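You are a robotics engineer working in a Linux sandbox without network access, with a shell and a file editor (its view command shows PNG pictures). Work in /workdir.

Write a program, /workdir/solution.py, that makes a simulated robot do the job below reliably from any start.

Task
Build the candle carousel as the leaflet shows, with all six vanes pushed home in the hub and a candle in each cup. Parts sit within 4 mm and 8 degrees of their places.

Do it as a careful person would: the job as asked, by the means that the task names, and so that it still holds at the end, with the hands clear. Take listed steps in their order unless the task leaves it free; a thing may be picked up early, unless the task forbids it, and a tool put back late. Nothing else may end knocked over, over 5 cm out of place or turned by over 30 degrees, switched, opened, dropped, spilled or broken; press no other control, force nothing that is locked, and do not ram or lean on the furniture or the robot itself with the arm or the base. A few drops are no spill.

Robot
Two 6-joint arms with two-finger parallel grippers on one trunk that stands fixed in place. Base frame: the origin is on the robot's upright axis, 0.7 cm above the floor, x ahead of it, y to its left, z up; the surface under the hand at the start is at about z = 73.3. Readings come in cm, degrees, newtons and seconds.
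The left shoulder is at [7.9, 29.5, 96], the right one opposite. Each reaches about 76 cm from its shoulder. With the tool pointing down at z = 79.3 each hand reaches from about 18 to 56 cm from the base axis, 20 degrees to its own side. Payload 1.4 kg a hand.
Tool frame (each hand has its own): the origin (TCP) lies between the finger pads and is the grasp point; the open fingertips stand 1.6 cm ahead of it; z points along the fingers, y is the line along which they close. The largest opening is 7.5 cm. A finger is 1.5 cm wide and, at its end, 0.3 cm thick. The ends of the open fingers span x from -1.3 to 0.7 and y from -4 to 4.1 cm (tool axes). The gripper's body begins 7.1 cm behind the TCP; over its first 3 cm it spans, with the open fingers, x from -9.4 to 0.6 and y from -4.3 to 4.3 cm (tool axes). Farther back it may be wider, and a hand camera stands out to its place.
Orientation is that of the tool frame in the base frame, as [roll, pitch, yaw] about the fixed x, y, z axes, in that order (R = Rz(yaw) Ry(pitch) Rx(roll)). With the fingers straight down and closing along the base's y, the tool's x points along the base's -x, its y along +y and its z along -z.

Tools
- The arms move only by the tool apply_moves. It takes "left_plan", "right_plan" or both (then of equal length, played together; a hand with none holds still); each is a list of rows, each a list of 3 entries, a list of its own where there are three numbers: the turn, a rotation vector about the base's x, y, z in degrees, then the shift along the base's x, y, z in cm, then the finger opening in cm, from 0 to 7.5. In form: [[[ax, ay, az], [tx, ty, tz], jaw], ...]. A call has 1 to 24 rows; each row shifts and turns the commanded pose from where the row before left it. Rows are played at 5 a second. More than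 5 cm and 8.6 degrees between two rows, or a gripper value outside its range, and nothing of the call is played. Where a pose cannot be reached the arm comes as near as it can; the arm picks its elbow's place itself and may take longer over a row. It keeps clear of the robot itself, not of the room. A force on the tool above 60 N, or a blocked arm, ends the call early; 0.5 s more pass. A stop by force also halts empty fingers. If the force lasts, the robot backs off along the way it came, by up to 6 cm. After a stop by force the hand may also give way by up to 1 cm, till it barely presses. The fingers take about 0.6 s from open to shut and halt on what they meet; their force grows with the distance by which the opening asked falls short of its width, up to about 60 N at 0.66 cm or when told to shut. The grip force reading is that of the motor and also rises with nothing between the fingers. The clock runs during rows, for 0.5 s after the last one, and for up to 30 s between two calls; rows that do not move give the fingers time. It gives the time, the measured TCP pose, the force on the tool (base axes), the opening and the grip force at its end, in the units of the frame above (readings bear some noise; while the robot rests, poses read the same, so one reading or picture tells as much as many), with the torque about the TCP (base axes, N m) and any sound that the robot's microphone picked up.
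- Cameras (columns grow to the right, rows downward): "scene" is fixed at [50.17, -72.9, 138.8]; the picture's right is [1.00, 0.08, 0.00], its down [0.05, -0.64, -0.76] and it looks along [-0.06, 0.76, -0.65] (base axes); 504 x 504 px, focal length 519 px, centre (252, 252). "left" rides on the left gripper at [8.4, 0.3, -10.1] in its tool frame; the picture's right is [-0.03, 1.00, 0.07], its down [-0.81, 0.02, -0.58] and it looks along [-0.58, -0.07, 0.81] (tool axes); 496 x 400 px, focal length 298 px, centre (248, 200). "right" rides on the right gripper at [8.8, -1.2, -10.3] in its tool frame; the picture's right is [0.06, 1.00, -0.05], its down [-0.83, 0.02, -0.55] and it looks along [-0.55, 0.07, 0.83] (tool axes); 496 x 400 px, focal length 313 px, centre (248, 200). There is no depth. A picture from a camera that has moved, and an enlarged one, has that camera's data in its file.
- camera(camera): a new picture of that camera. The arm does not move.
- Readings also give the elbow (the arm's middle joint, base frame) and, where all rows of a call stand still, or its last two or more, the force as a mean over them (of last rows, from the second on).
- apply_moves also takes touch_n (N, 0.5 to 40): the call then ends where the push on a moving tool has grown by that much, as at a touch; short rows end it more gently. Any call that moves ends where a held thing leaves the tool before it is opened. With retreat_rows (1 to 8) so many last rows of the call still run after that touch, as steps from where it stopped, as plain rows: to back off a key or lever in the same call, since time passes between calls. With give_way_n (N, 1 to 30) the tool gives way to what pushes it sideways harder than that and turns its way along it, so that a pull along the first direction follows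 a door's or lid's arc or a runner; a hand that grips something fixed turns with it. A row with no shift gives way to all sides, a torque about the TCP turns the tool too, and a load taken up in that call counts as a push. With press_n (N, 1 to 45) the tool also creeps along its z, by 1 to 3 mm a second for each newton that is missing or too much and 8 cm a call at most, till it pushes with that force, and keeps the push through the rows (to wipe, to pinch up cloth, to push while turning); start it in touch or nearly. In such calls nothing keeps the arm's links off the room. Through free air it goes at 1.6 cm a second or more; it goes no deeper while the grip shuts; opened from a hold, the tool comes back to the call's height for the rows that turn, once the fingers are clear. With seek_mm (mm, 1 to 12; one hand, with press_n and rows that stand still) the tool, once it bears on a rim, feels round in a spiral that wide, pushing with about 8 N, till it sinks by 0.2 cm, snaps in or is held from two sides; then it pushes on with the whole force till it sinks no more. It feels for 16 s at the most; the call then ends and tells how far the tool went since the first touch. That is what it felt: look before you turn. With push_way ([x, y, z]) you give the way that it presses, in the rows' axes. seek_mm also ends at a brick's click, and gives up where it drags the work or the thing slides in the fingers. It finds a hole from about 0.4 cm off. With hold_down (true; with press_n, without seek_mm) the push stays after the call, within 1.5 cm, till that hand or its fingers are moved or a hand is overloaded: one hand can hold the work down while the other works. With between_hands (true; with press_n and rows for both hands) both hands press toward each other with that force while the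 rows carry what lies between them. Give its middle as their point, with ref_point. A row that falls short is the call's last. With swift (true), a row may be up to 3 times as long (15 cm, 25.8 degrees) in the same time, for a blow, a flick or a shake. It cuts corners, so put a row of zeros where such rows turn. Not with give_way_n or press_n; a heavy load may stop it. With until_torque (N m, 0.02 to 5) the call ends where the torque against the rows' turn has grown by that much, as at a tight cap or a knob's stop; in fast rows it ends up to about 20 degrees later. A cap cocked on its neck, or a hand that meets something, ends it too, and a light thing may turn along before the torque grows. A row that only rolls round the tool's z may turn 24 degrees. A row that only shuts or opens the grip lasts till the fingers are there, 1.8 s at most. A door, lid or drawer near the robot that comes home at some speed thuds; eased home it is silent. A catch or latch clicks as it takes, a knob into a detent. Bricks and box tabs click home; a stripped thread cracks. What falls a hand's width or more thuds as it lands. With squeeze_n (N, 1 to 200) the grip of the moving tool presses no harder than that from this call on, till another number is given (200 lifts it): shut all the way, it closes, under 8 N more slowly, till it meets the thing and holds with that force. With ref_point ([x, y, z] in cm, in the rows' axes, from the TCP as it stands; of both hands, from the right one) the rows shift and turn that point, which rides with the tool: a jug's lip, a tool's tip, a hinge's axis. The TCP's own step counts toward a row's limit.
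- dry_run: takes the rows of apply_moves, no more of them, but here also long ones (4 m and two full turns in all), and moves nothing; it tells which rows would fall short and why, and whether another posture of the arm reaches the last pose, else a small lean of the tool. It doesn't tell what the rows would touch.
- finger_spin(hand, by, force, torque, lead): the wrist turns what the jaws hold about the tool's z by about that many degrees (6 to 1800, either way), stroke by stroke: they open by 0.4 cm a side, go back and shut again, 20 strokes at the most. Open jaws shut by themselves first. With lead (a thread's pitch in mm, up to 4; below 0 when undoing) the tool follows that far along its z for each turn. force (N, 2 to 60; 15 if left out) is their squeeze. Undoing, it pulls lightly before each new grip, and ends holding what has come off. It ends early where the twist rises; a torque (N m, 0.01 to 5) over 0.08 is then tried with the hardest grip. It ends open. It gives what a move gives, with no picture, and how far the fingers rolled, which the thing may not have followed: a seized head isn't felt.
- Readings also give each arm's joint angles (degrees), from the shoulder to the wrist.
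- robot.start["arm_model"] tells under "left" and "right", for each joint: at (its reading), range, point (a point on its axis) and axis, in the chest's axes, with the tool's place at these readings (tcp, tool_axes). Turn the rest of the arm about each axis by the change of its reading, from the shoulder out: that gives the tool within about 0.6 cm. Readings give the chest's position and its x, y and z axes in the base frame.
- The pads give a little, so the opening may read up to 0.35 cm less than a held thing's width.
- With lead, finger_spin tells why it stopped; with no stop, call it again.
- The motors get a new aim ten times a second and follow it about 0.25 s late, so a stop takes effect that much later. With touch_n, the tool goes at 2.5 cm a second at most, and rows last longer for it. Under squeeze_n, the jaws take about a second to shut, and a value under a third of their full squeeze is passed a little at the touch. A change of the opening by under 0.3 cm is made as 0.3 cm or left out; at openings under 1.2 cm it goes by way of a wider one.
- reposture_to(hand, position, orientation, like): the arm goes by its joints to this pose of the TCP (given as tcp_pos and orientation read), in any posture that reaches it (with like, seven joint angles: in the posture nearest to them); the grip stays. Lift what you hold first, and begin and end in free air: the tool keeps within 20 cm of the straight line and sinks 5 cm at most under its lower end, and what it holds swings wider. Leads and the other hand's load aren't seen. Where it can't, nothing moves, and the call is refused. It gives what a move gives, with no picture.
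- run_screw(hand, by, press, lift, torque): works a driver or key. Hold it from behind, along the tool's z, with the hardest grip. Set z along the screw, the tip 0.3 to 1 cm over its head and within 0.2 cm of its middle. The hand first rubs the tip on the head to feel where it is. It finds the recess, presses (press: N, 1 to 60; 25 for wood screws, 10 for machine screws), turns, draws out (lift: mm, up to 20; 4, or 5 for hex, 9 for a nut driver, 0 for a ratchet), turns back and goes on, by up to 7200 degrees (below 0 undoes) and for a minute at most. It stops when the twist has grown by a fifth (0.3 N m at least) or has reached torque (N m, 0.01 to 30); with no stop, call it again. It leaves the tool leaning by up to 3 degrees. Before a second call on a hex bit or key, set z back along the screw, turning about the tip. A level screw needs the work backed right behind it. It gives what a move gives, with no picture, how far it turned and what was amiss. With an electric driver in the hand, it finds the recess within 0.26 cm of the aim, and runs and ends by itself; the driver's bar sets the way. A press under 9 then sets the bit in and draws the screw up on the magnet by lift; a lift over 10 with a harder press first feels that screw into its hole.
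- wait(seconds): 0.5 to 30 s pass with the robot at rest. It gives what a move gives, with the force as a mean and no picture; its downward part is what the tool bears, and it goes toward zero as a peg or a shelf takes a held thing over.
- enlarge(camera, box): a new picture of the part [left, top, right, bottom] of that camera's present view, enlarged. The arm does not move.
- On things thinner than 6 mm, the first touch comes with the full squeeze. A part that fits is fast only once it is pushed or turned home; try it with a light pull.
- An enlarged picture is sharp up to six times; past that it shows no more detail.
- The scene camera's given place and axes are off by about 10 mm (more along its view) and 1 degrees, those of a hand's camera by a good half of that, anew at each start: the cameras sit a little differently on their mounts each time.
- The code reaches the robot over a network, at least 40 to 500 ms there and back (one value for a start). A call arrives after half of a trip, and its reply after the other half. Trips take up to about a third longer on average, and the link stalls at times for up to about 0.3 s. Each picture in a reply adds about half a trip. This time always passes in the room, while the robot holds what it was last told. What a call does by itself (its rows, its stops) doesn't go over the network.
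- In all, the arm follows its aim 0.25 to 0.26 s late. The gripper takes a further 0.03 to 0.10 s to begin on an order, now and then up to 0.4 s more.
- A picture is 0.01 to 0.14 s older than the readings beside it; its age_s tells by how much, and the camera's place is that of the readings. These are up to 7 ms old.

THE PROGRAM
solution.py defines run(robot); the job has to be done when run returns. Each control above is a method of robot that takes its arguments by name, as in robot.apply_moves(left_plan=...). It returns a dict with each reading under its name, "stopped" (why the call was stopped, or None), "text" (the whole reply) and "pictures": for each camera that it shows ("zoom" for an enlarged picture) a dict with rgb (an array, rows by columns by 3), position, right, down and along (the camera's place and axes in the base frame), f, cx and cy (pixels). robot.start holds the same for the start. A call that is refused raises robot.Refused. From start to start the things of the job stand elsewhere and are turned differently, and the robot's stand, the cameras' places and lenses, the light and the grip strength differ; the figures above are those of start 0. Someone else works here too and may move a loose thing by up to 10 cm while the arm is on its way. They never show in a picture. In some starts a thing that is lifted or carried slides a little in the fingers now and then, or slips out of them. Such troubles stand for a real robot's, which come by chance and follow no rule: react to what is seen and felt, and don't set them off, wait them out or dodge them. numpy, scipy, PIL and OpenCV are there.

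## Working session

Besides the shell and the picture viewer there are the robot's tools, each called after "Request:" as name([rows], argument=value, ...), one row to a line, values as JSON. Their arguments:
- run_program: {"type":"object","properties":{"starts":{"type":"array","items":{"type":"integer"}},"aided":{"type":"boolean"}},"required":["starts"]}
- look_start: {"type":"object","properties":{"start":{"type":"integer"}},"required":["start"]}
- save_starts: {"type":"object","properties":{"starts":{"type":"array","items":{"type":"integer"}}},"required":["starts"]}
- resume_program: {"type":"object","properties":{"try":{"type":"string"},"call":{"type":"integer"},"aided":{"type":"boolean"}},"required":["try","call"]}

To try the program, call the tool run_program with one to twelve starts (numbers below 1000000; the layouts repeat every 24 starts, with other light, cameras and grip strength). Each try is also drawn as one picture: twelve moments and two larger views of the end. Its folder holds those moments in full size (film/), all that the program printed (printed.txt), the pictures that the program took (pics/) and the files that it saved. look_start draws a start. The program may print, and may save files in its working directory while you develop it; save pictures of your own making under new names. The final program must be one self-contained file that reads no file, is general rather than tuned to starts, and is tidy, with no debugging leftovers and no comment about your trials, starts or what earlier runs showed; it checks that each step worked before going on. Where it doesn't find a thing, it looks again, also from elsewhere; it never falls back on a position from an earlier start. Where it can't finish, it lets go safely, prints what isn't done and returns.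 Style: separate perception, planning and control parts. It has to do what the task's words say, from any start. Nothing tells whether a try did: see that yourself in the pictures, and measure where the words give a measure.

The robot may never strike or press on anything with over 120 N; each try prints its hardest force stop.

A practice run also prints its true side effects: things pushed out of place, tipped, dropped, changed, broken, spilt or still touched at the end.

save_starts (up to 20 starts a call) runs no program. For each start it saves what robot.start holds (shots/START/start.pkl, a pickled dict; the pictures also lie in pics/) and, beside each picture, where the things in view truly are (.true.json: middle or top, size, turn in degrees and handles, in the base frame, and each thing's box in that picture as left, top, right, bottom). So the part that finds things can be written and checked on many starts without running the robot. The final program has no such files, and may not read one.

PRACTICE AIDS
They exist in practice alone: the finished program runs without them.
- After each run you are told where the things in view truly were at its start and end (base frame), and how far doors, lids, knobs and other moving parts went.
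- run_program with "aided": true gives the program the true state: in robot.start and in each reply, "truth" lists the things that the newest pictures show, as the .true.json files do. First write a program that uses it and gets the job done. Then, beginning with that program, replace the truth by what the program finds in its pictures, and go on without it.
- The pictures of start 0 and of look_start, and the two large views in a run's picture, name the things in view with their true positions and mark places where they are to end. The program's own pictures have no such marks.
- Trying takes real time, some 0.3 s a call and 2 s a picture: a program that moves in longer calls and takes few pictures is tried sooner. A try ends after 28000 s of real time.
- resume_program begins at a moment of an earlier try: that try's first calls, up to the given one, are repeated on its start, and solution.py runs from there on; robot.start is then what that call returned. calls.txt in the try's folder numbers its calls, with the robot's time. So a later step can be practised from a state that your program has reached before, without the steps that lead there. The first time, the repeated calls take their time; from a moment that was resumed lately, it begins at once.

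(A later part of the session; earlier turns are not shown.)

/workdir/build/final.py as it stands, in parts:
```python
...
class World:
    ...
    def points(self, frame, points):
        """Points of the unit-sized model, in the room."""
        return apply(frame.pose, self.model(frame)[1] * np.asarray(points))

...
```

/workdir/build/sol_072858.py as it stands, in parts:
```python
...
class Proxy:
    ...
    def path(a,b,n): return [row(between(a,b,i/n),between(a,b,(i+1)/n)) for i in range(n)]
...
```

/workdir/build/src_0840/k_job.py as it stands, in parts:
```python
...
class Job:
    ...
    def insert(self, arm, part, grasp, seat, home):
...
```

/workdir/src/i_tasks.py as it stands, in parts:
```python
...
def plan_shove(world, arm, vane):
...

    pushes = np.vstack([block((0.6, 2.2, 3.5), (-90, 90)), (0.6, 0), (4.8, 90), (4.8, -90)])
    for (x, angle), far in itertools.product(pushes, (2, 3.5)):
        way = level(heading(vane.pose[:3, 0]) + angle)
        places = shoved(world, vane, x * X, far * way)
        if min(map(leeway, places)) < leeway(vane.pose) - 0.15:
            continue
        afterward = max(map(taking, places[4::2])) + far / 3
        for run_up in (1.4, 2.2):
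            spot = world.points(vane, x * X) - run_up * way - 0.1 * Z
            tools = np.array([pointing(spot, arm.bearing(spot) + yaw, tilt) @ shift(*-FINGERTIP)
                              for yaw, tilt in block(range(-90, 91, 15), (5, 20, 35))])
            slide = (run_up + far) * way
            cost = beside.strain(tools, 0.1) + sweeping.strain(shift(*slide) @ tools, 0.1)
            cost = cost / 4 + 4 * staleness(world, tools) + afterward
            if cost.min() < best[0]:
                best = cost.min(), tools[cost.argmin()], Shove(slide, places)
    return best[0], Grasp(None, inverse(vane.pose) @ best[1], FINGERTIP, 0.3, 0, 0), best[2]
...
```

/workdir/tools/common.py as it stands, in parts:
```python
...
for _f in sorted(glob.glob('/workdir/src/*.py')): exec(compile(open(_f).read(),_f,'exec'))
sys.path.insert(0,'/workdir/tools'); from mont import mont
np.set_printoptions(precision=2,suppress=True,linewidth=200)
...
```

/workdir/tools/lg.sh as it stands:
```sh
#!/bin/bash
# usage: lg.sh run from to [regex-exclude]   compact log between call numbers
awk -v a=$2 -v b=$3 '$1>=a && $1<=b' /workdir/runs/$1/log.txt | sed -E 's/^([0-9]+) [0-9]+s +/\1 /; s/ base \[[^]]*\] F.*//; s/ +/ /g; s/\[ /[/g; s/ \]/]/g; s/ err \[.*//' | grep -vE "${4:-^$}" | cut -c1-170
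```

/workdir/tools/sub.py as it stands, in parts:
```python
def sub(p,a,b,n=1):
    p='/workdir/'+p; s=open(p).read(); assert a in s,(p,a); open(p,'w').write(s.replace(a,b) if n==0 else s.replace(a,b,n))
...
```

Request:
run_program(starts=[739,726,501], aided=true)

```text
start 739: the program ran to its end; ended at 219 s after 144 calls; force stops 0; side effects: none; picture: runs/042_start739/film.png
truly, at the start (base frame, cm): carousel turntable middle [49.4, 20.8, 85.1], turned 85.0 degrees; carousel post middle [49.3, 38.3, 84.1], turned -153.0 degrees; carousel post middle [49.7, 32.5, 84.1], turned -142.0 degrees; carousel bridge middle [31.9, 7.7, 76.4], turned 86.0 degrees; vane hub middle [35.9, 23.3, 78.2], turned 53.0 degrees; carousel vane middle [31.1, -12.6, 76.4], turned 116.0 degrees; carousel vane middle [43.0, -15.2, 77.6], turned -87.0 degrees; carousel vane middle [51.6, -14.7, 77.6], turned -87.0 degrees; carousel vane middle [35.2, -32.6, 76.4], turned 7.0 degrees; carousel vane middle [43.8, -29.0, 77.6], turned -87.0 degrees; carousel vane middle [54.6, -31.2, 76.4], turned -11.0 degrees; carousel candle middle [55.7, 38.1, 77.6], turned 74.0 degrees; carousel candle middle [48.7, 43.3, 78.4], turned 52.0 degrees; carousel candle middle [23.8, 42.3, 77.6], turned 92.0 degrees; carousel candle middle [42.4, 41.8, 78.4], turned -127.0 degrees; carousel project board middle [41.9, 2.9, 76.2], turned -87.0 degrees
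truly, at the end (base frame, cm): carousel turntable middle [49.4, 20.8, 85.1], turned 85.0 degrees; carousel post middle [49.3, 38.3, 84.1], turned -153.0 degrees; carousel post middle [49.7, 32.5, 84.1], turned -142.0 degrees; carousel bridge middle [31.9, 7.7, 76.4], turned 86.0 degrees; vane hub middle [35.9, 23.3, 78.2], turned 53.0 degrees; carousel vane middle [26.9, -13.1, 75.7], turned 89.0 degrees; carousel vane middle [43.0, -15.2, 77.6], turned -87.0 degrees; carousel vane middle [51.6, -14.7, 77.6], turned -87.0 degrees; carousel vane middle [35.1, -36.3, 76.4], turned 0.0 degrees; carousel vane middle [43.9, -29.0, 77.6], turned -87.0 degrees; carousel vane middle [54.3, -33.5, 76.4], turned 13.0 degrees; carousel candle middle [55.7, 38.1, 77.6], turned 74.0 degrees; carousel candle middle [48.7, 43.3, 78.4], turned 52.0 degrees; carousel candle middle [23.8, 42.3, 77.6], turned 92.0 degrees; carousel candle middle [42.4, 41.8, 78.4], turned -127.0 degrees; carousel project board middle [41.9, 2.9, 76.2], turned -87.0 degrees

start 726: the program ran to its end; ended at 281 s after 191 calls; force stops 0; side effects: none; picture: runs/042_start726/film.png
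truly, at the start (base frame, cm): carousel turntable middle [49.7, 17.4, 83.4], turned 115.0 degrees; carousel post middle [52.8, 35.0, 82.4], turned 153.0 degrees; carousel post middle [53.2, 29.3, 82.4], turned -142.0 degrees; carousel bridge middle [35.8, 2.5, 74.6], turned 95.0 degrees; vane hub middle [39.5, 21.5, 76.4], turned 143.0 degrees; carousel vane middle [58.4, -17.5, 75.3], turned -8.0 degrees; carousel vane middle [42.6, -18.1, 74.8], turned 133.0 degrees; carousel vane middle [30.8, -13.3, 73.9], turned -82.0 degrees; carousel vane middle [35.0, -32.2, 74.7], turned 136.0 degrees; carousel vane middle [51.3, -30.5, 74.7], turned 89.0 degrees; carousel vane middle [59.6, -38.6, 74.7], turned 141.0 degrees; carousel candle middle [33.8, 36.1, 76.7], turned -134.0 degrees; carousel candle middle [35.1, 41.2, 75.8], turned -11.0 degrees; carousel candle middle [55.0, 37.2, 76.7], turned 113.0 degrees; carousel candle middle [43.6, 39.2, 76.7], turned 111.0 degrees
truly, at the end (base frame, cm): carousel turntable middle [49.7, 17.4, 83.4], turned 115.0 degrees; carousel post middle [52.8, 35.0, 82.4], turned 153.0 degrees; carousel post middle [53.2, 29.3, 82.4], turned -142.0 degrees; carousel bridge middle [35.8, 2.5, 74.6], turned 95.0 degrees; vane hub middle [39.5, 21.5, 76.4], turned 143.0 degrees; carousel vane middle [58.4, -17.5, 75.3], turned -8.0 degrees; carousel vane middle [40.9, -15.9, 74.8], turned 143.0 degrees; carousel vane middle [30.8, -13.3, 73.9], turned -82.0 degrees; carousel vane middle [35.0, -32.2, 74.7], turned 140.0 degrees; carousel vane middle [52.2, -30.3, 74.7], turned 91.0 degrees; carousel vane middle [60.2, -39.2, 74.6], turned 55.0 degrees; carousel candle middle [33.8, 36.1, 76.7], turned -134.0 degrees; carousel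 candle middle [35.1, 41.2, 75.8], turned -11.0 degrees; carousel candle middle [55.0, 37.2, 76.7], turned 113.0 degrees; carousel candle middle [43.6, 39.2, 76.7], turned 111.0 degrees; carousel base middle [48.5, -0.3, 75.7], turned -86.0 degrees

start 501: the program ran to its end; ended at 158 s after 118 calls; force stops 0; side effects: none; picture: runs/042_start501/film.png
truly, at the start (base frame, cm): carousel turntable middle [50.9, 23.5, 84.1], turned 77.0 degrees; carousel post middle [53.0, 41.2, 83.2], turned -36.0 degrees; carousel post middle [52.8, 35.5, 83.2], turned -118.0 degrees; carousel bridge middle [29.8, 17.9, 75.6], turned 99.0 degrees; vane hub middle [41.0, 26.7, 77.3], turned -155.0 degrees; carousel vane middle [33.8, -10.3, 76.8], turned 88.0 degrees; carousel vane middle [43.1, -9.1, 76.8], turned -162.0 degrees; carousel vane middle [57.5, -13.2, 74.9], turned -92.0 degrees; carousel vane middle [33.2, -24.1, 76.8], turned -118.0 degrees; carousel vane middle [41.9, -24.1, 76.8], turned -92.0 degrees; carousel vane middle [53.2, -30.4, 75.6], turned 86.0 degrees; carousel candle middle [38.9, 37.9, 77.6], turned 43.0 degrees; carousel candle middle [56.0, 34.4, 77.6], turned 122.0 degrees; carousel candle middle [46.6, 49.4, 76.8], turned -126.0 degrees; carousel candle middle [47.1, 34.6, 77.6], turned -101.0 degrees; carousel project board middle [42.7, 7.3, 75.4], turned -92.0 degrees
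truly, at the end (base frame, cm): carousel turntable middle [50.9, 23.5, 84.1], turned 77.0 degrees; carousel post middle [53.0, 41.2, 83.2], turned -36.0 degrees; carousel post middle [52.8, 35.5, 83.2], turned -118.0 degrees; carousel bridge middle [29.8, 17.9, 75.6], turned 99.0 degrees; vane hub middle [41.0, 26.7, 77.3], turned -155.0 degrees; carousel vane middle [33.8, -10.3, 76.8], turned 88.0 degrees; carousel vane middle [43.1, -9.1, 76.8], turned -162.0 degrees; carousel vane middle [60.2, -15.4, 74.8], turned -54.0 degrees; carousel vane middle [41.9, -24.1, 76.8], turned -92.0 degrees; carousel vane middle [53.1, -31.1, 75.6], turned 133.0 degrees; carousel candle middle [38.9, 37.9, 77.6], turned 43.0 degrees; carousel candle middle [56.0, 34.4, 77.6], turned 122.0 degrees; carousel candle middle [46.6, 49.4, 76.8], turned -126.0 degrees; carousel candle middle [47.1, 34.6, 77.6], turned -101.0 degrees; carousel base middle [45.5, 7.2, 76.6], turned -92.0 degrees; carousel project board middle [42.7, 7.3, 75.4], turned -92.0 degrees
```

```bash
cd /workdir; grep -hE "DRAG|TROUBLE" runs/042_*/log.txt | cut -c1-200; tools/lg.sh 042_start726 125 200
```

```text
72 92s DRAG [ 53.88 -29.36  75.27] 2.0804237862085597 [ 5.69 -0.3   0.  ] [0.62 2.74 2.03] 1.3472630977630615
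89 113s DRAGGED [ 3.75 -0.06  0.    0.   -0.   27.28] [ 4.28  0.53 -0.49  0.16 10.35 46.08]
89 113s DRAG [ 57.9  -12.18  74.56] 136.54244408875383 [-0.12 -4.2   0.  ] [-0.7  -1.1   0.71] 0.44352245330810547
106 139s TROUBLE the vane has not slid as it should
118 162s DRAGGED [-0.06 -2.    0.   -0.    0.    0.  ] [ -0.9   -3.23  -0.11   9.75 -27.11  38.65]
88 137s DRAG [ 44.33 -18.42  74.8 ] 4.412122358536232 [-3.85  4.2   0.  ] [-1.45 -0.02  1.67] 0.6741917133331299
106 166s DRAGGED [-2.36  2.58  0.   -0.    0.    0.  ] [-1.37  2.86 -0.13 -1.5   4.14 11.42]
106 168s DRAG [ 36.65 -32.63  74.67] 108.74078015998774 [3.98 4.08 0.  ] [0.75 1.68 2.08] 1.464052438735962
125 199s DRAGGED [ 2.52  2.79  0.    0.   -0.   27.08] [-0.08  0.21 -0.18  1.39 -0.45  4.42]
125 200s DRAG [ 61.41 -39.19  74.67] 4.66120335354096 [-3.61 -4.41  0.  ] [ 3.04 -1.99  0.79] 0.44579410552978516
141 225s TROUBLE the vane has not slid as it should
169 281s DRAGGED [ -3.08  -3.29   0.     0.     0.   -27.15] [ -7.36  -1.38   0.05  -0.12   3.28 -86.32]
169 282s DRAG [ 53.   -30.97  74.7 ] 3.245498399740591 [ 4.2  -0.13  0.  ] [0.74 1.79 2.1 ] 1.0162525177001953
191 312s DRAGGED [ 2.16 -0.01  0.    0.    0.   15.79] [ 1.33  0.04 -0.23 -2.29 -1.84  2.28]
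70 97s DRAG [ 37.13 -32.61  76.4 ] 2.585051505796253 [ 0.59 -4.16  0.  ] [0.45 1.76 2.08] 0.9094507694244385
88 120s DRAGGED [ 0.35 -2.13  0.    0.    0.   15.82] [-0.93 -2.98 -0.2   4.97  1.33 -6.95]
88 121s DRAG [ 56.59 -30.92  76.4 ] 3.0710108258896702 [-1.   -5.61  0.  ] [0.51 1.61 2.05] 0.6976039409637451
104 148s DRAGGED [-0.51 -3.72  0.   -0.    0.   27.12] [-0.97 -5.13 -0.    1.18  0.75 23.28]
104 149s DRAG [ 32.68 -12.64  76.31] 5.4276272297642905 [-5.1  -2.54  0.  ] [ 4.65 -2.45  1.02] 1.170945405960083
130 221s TROUBLE the vane has not slid as it should
144 250s DRAGGED [-3.38 -1.67  0.    0.   -0.   -3.25] [ -7.17  -1.13  -0.8    7.01 -30.09 -26.97]
125 regain right vane True from 0.88 [-2.59 -2.58 -0.18 1.46 -0.11 -22.66]
125 DRAGGED [2.52 2.79 0. 0. -0. 27.08] [-0.08 0.21 -0.18 1.39 -0.45 4.42]
125 DRAG [61.41 -39.19 74.67] 4.66120335354096 [-3.61 -4.41 0.] [3.04 -1.99 0.79] 0.44579410552978516
127 glide right 2 [64.5 -39.67 81.07] q [-8. 61. 57. 32. -2. 0.]
128 see right vane True q0.89 n87 s2 [-0.52 -0.02 -0.07 0.45 -0.61 -0.84]
130 glide right 1 [64.37 -39.8 77.46] q [-8. 64. 59. 27. -3. -0.]
131 see right vane True q0.90 n161 s17 [0.2 0.11 0.02 -0.36 0.19 0.45]
131 steer 0 True 0.8->0.8 [-0.06 0.19 -0.15 0.27 -0.07 0.22]
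133 glide right 1 [64.43 -39.76 75.86] q [-8. 65. 60. 24. -2. -0.]
134 steer 1 True 1.5->0.5 [0.02 -0.06 0.04 -0.32 -0.24 -0.19]
135 see right vane True q0.90 n183 s4 [0.06 0.02 -0.12 -0.09 0.09 0.18]
135 steer 0 True 0.6->0.6 [-0.05 0. 0.08 -0.18 -0.32 -0.17]
135 * tool grasping [0.06 -0.01 -0.08 0.18 0.32 0.17]
137 glide right 1 [60.51 -43.86 74.94] q [-13. 60. 73. 18. 1. -5.]
139 glide right 1 [62.05 -41.85 79.38] q [-10. 58. 65. 28. -0. -2.]
140 grip 7.5 7.47 0.2
141 regain right vane False from 0.89 
141 TROUBLE the vane has not slid as it should
141 CHECKPOINT stock scale 1.0026
141 FORGET vane [60.31 -40.83 74.49]
142 see scene board True q0.92 n213 s0 [-0. -0. 0. 0.01 -0.02 -0.01]
143 see scene base True q0.87 n229 s2 [-0. -0. 0.01 -0.1 -0.02 0.03]
147 see scene base True q0.92 n229 s1 [-0. 0. 0.01 0.03 0. 0.]
147 see scene hub True q0.91 n256 s0 [-0. 0. -0. -0.01 -0.05 -0.01]
147 see scene bridge True q0.95 n297 s4 [0.01 -0.01 0.02 0.36 0.15 -0.04]
147 see scene vane True q0.95 n177 s0 [-0.01 -0.01 -0.01 0.04 0.05 -0.02]
147 see scene vane True q0.89 n227 s0 [-0. 0. -0.01 0.05 0.02 0.02]
147 see scene vane True q0.90 n222 s3 [0.06 -0.25 0.12 0.3 0.4 0.23]
147 see scene vane True q0.84 n150 s1 [-0.1 0.05 0.08 -0.36 -1.17 0.7]
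147 see scene candle True q1.00 n98 s1 [-0.01 -0. 0. 0.08 0.05 0.19]
147 see scene candle True q0.86 n55 s0 [-0. -0. -0. 0.01 0. -0.02]
147 see scene candle None q0.81 n22 s0 [0.03 0.04 0.15 -0.01 -0.05 0.]
147 see scene vane False q0.37 n100 s0 [-0.17 -0.1 0.14 2. -0.16 -0.1]
148 regain scene vane False 
148 FORGET vane [39.81 -34.86 75.3]
148 vet scene vane False [0.26, 0.44]
148 discover scene 14 missing ['vane', 'vane']
148 see scene board True q0.88 n227 s1 [0. -0. 0.01 0.02 -0. 0.03]
152 glide left 1 [26.44 55.99 106.6] q [51. -0. 88. 68. -1. 1.]
154 glide right 1 [49.28 -38.78 94.91] q [-10. 41. 56. 77. -2. -0.]
155 see right vane True q0.92 n180 s5 [-0.19 -0.28 -0.24 0.09 -0.25 0.08]
155 see right vane True q0.84 n72 s0 [0.31 -0.05 0.38 -0.02 0.61 0.8]
156 regain right vane False 
156 FORGET vane [70.81 -5.47 73.28]
156 vet right vane False [0.33, 0.24]
156 see right vane True q0.85 n47 s5 [0.86 -0.7 -0.98 1.61 3.52 3.85]
157 regain right vane False 
157 FORGET vane [68.07 -5.57 73.87]
157 vet right vane False [0.53, 0.43]
157 see right vane True q0.74 n223 s0 [-0. -0.01 0.04 -0.07 0.04 0.04]
158 regain right vane True [0.15 -0.01 -0.17 -0.18 -0.43 0.2]
158 vet right vane True [0.93, 0.18]
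158 discover right 15 missing ['vane']
158 see right board True q0.91 n80 s2 [0.03 0.09 0. 0.19 -0.01 0.21]
160 glide right 1 [41.39 -39.39 95.06] q [-14. 21. 86. 66. -2. -1.]
161 see right vane True q0.81 n213 s2 [0.15 0.05 -0.07 -0. 0.21 0.04]
161 see right vane True q0.71 n50 s1 [-0.01 -0.05 0.1 -0.27 -0.11 -0.01]
161 see right vane True q0.80 n211 s1 [0.06 0.02 0.02 0.03 0.12 -0.07]
161 discover right 15 missing ['vane']
161 see right board True q0.94 n117 s2 [0.04 -0.02 0.06 0.12 -0.09 -0.02]
163 glide right 1 [41.03 -21.01 94.68] q [16. 21. 87. 66. -1. -2.]
164 see right base True q0.93 n357 s5 [-0.21 0.1 0.16 0.06 -0.36 0.21]
164 see right turntable True q0.89 n320 s1 [-0.02 0.02 0.03 0.09 -0.01 0.11]
164 see right post True q0.58 n31 s6 [-0.05 0.1 -0. -0.01 0.21 0.03]
164 see right bridge True q0.98 n173 s8 [-0.03 -0.01 0.1 -0.62 -0.03 -0.11]
164 see right vane True q0.83 n214 s0 [-0.02 0.04 -0.05 0.03 -0.03 -0.04]
164 see right vane True q0.84 n214 s2 [-0.02 -0.03 0.02 0.11 -0.09 -0.22]
164 see right vane True q0.84 n218 s2 [0.02 0.08 -0.12 0.11 -0.14 -0.1]
164 see right vane True q0.85 n130 s3 [-0.5 -0.11 0.79 -0.26 6.35 0.11]
165 regain right vane False 
165 FORGET vane [63.99 14.87 75.09]
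165 vet right vane False [0.51, 0.39]
165 discover right 15 missing ['vane']
165 see right board True q0.94 n163 s3 [0.01 -0.02 -0.02 0.07 0.01 0.02]
167 glide right 1 [22.46 -38.62 96.72] q [-26. -10. 117. 76. -2. 1.]
168 see right vane True q0.85 n88 s0 [-0.01 -0.09 0.03 0.22 -0.03 -0.01]
168 see right vane True q0.90 n74 s1 [0.07 0.09 0.01 0.13 -0.02 0.11]
168 see right vane True q0.78 n180 s1 [0. 0. 0.01 -0.1 0.21 0.25]
168 see right vane True q0.85 n139 s3 [-0.01 0.24 -0.15 -2.28 -0.73 -0.84]
168 see right candle True q0.66 n97 s7 [0.19 0.38 -0.59 1.2 1.66 1.54]
168 see right vane True q0.86 n28 s6 [-0.13 0.07 -0.13 -0.14 -0.17 0.01]
168 see right vane True q0.82 n186 s0 [-0.23 0.01 -0.25 0.13 0.41 -0.21]
169 regain right vane True [-0.06 -1.45 1.07 3.27 5.73 8.52]
169 vet right vane True [0.8, 0.23]
169 discover right 16 missing []
169 see right board True q0.96 n149 s2 [-0.03 -0.05 -0.05 0.12 0.01 -0.14]
169 DRAGGED [-3.08 -3.29 0. 0. 0. -27.15] [-7.36 -1.38 0.05 -0.12 3.28 -86.32]
169 DRAG [53. -30.97 74.7] 3.245498399740591 [4.2 -0.13 0.] [0.74 1.79 2.1] 1.0162525177001953
171 glide right 1 [50.59 -35.75 81.45] q [-9. 50. 71. 60. -6. 56.]
172 see right vane True q0.95 n129 s1 [-0.05 0.14 0.07 0.52 -0.45 -0.21]
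174 glide right 1 [50.19 -35.61 77.77] q [-9. 54. 73. 55. -6. 56.]
175 see right vane True q0.83 n140 s0 [0. 0.02 0.01 0.12 0.1 0.06]
175 steer 0 True 0.5->0.5 [0.09 -0.08 -0.06 0.08 0.01 0.]
177 glide right 1 [50.22 -35.62 75.98] q [-9. 56. 74. 53. -6. 56.]
184 steer 7 True 1.5->1.2 [0.11 -0.08 0.14 0.01 -0.34 0.02]
185 see right vane True q0.87 n180 s5 [-0.06 -0.13 0.11 -0.07 -0.08 0.05]
185 steer 0 True 0.6->0.6 [0.04 -0.08 0. -0.05 -0.34 -0.05]
185 * tool grasping [-0.03 0.08 -0. 0.05 0.34 0.05]
187 glide right 1 [54.55 -35.97 76.68] q [-8. 66. 51. 65. -6. 57.]
189 glide right 1 [52.31 -35.64 81.39] q [-9. 56. 59. 67. -6. 57.]
190 grip 7.5 7.5 0.0
191 regain right vane True from 0.85 [-0.83 0.05 -0.23 -2.02 -2.14 -13.51]
191 DRAGGED [2.16 -0.01 0. 0. 0. 15.79] [1.33 0.04 -0.23 -2.29 -1.84 2.28]
191 END cpu 60 wait 242
```

```bash
cd /workdir && python - <<'EOF'
import sys; sys.path.insert(0,'/workdir/tools')
from sub import *
sub('src/i_tasks.py','''        for run_up in (1.4, 2.2):
            spot = world.points(vane, x * X) - run_up * way - 0.1 * Z''','''        for run_up in (0.4, 1.2):
            spot = world.points(vane, x * X) - (run_up + 1) * way - 0.1 * Z''')
EOF
timeout 290 tools/mocks.sh 034_start240/ 034_start247/; python tools/final.py
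```

```text
034_start240/ 1 built 1 rows 5032 pics 350 
034_start247/ 1 built 1 rows 5383 pics 361 
2853 lines, longest 100
unused ['run']
undefined set()
```

Request:
run_program(starts=[759,763])

```text
start 759: the program ran to its end; ended at 1949 s after 1660 calls; force stops 0; side effects: none; picture: runs/043_start759/film.png
truly, at the start (base frame, cm): carousel turntable middle [50.0, 27.8, 83.9], turned 172.0 degrees; carousel post middle [54.3, 43.5, 82.9], turned 83.0 degrees; carousel post middle [54.1, 37.9, 82.9], turned -88.0 degrees; carousel bridge middle [30.5, 6.4, 75.4], turned -83.0 degrees; vane hub middle [38.6, 33.3, 77.1], turned -152.0 degrees; carousel vane middle [28.3, -9.1, 75.3], turned -34.0 degrees; carousel vane middle [43.3, -12.3, 75.4], turned 51.0 degrees; carousel vane middle [51.6, -9.4, 76.6], turned 95.0 degrees; carousel vane middle [34.1, -21.2, 76.6], turned 88.0 degrees; carousel vane middle [41.7, -28.5, 75.3], turned -79.0 degrees; carousel vane middle [50.9, -21.8, 76.6], turned -92.0 degrees; carousel candle middle [60.9, 50.6, 76.5], turned 92.0 degrees; carousel candle middle [29.7, 48.9, 76.5], turned 156.0 degrees; carousel candle middle [56.6, 41.1, 77.4], turned -104.0 degrees; carousel candle middle [32.3, 45.9, 77.4], turned 6.0 degrees
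truly, at the end (base frame, cm): carousel turntable middle [47.1, 8.6, 85.8], turned -43.0 degrees; carousel post middle [47.5, 15.3, 83.0], turned -143.0 degrees; carousel post middle [46.8, 1.9, 83.0], turned -83.0 degrees; carousel bridge middle [47.1, 8.6, 90.1], turned -93.0 degrees; vane hub middle [47.2, 8.6, 95.1], turned 107.0 degrees; carousel vane middle [45.1, 15.0, 93.9], turned 108.0 degrees; carousel vane middle [42.6, 3.7, 94.0], turned -132.0 degrees; carousel vane middle [51.7, 13.5, 94.0], turned 47.0 degrees; carousel vane middle [53.7, 7.1, 94.0], turned -13.0 degrees; carousel vane middle [40.6, 10.1, 94.0], turned 167.0 degrees; carousel vane middle [49.2, 2.2, 94.0], turned -72.0 degrees; carousel candle middle [41.1, 4.1, 79.2], turned 42.0 degrees; carousel candle middle [53.1, 13.2, 79.2], turned 101.0 degrees; carousel candle middle [41.6, 13.8, 79.2], turned 57.0 degrees; carousel candle middle [52.6, 3.5, 79.2], turned 7.0 degrees
Setback: the candle has moved.
Setback: the candle or its seat is not where it should be.
Setback: the candle has moved.
Setback: the post is not where it was.
Setback: the post has moved.
The carousel is built.

start 763: the program ran to its end; ended at 2192 s after 1413 calls; force stops 0; side effects: none; picture: runs/043_start763/film.png
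truly, at the start (base frame, cm): carousel turntable middle [49.4, 20.9, 85.1], turned 85.0 degrees; carousel post middle [49.3, 38.3, 84.1], turned -153.0 degrees; carousel post middle [49.6, 32.6, 84.1], turned -142.0 degrees; carousel bridge middle [31.9, 7.7, 76.4], turned 86.0 degrees; vane hub middle [35.9, 23.3, 78.2], turned 53.0 degrees; carousel vane middle [31.1, -12.6, 76.4], turned 116.0 degrees; carousel vane middle [43.0, -15.2, 77.6], turned -87.0 degrees; carousel vane middle [51.6, -14.7, 77.6], turned -87.0 degrees; carousel vane middle [35.2, -32.7, 76.4], turned 6.0 degrees; carousel vane middle [43.9, -29.0, 77.6], turned -87.0 degrees; carousel vane middle [54.6, -31.2, 76.4], turned -11.0 degrees; carousel candle middle [55.7, 38.1, 77.6], turned 74.0 degrees; carousel candle middle [48.7, 43.3, 78.4], turned 52.0 degrees; carousel candle middle [23.8, 42.3, 77.6], turned 92.0 degrees; carousel candle middle [42.4, 41.8, 78.4], turned -127.0 degrees; carousel project board middle [41.9, 2.9, 76.2], turned -87.0 degrees
truly, at the end (base frame, cm): carousel turntable middle [43.6, 2.9, 87.1], turned -76.0 degrees; carousel post middle [43.0, 9.7, 84.2], turned -179.0 degrees; carousel post middle [44.2, -4.0, 84.2], turned -144.0 degrees; carousel bridge middle [43.6, 2.9, 91.5], turned 95.0 degrees; vane hub middle [43.7, 3.0, 96.6], turned -30.0 degrees; carousel vane middle [37.7, 6.4, 95.4], turned 150.0 degrees; carousel vane middle [49.6, 6.4, 95.5], turned 30.0 degrees; carousel vane middle [49.6, -0.4, 95.4], turned -30.0 degrees; carousel vane middle [37.7, -0.5, 95.5], turned -150.0 degrees; carousel vane middle [43.7, -3.9, 95.5], turned -90.0 degrees; carousel vane middle [43.6, 9.8, 95.4], turned 90.0 degrees; carousel candle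 middle [37.3, 7.3, 80.3], turned 69.0 degrees; carousel candle middle [38.1, -2.5, 80.4], turned -30.0 degrees; carousel candle middle [49.1, 8.3, 80.3], turned -14.0 degrees; carousel candle middle [49.9, -1.5, 80.4], turned 136.0 degrees
Setback: the candle is not where it was.
Setback: the right arm finds no free way.
The carousel is built.
```

```bash
cd /workdir && cmp solution.py runs/043_start759/solution.py && echo same && cp solution.py build/final_043.py && cp -r src src_043 && ls runs | tail -4
```

```text
same
042_start739
043_start759
043_start763
mock
```

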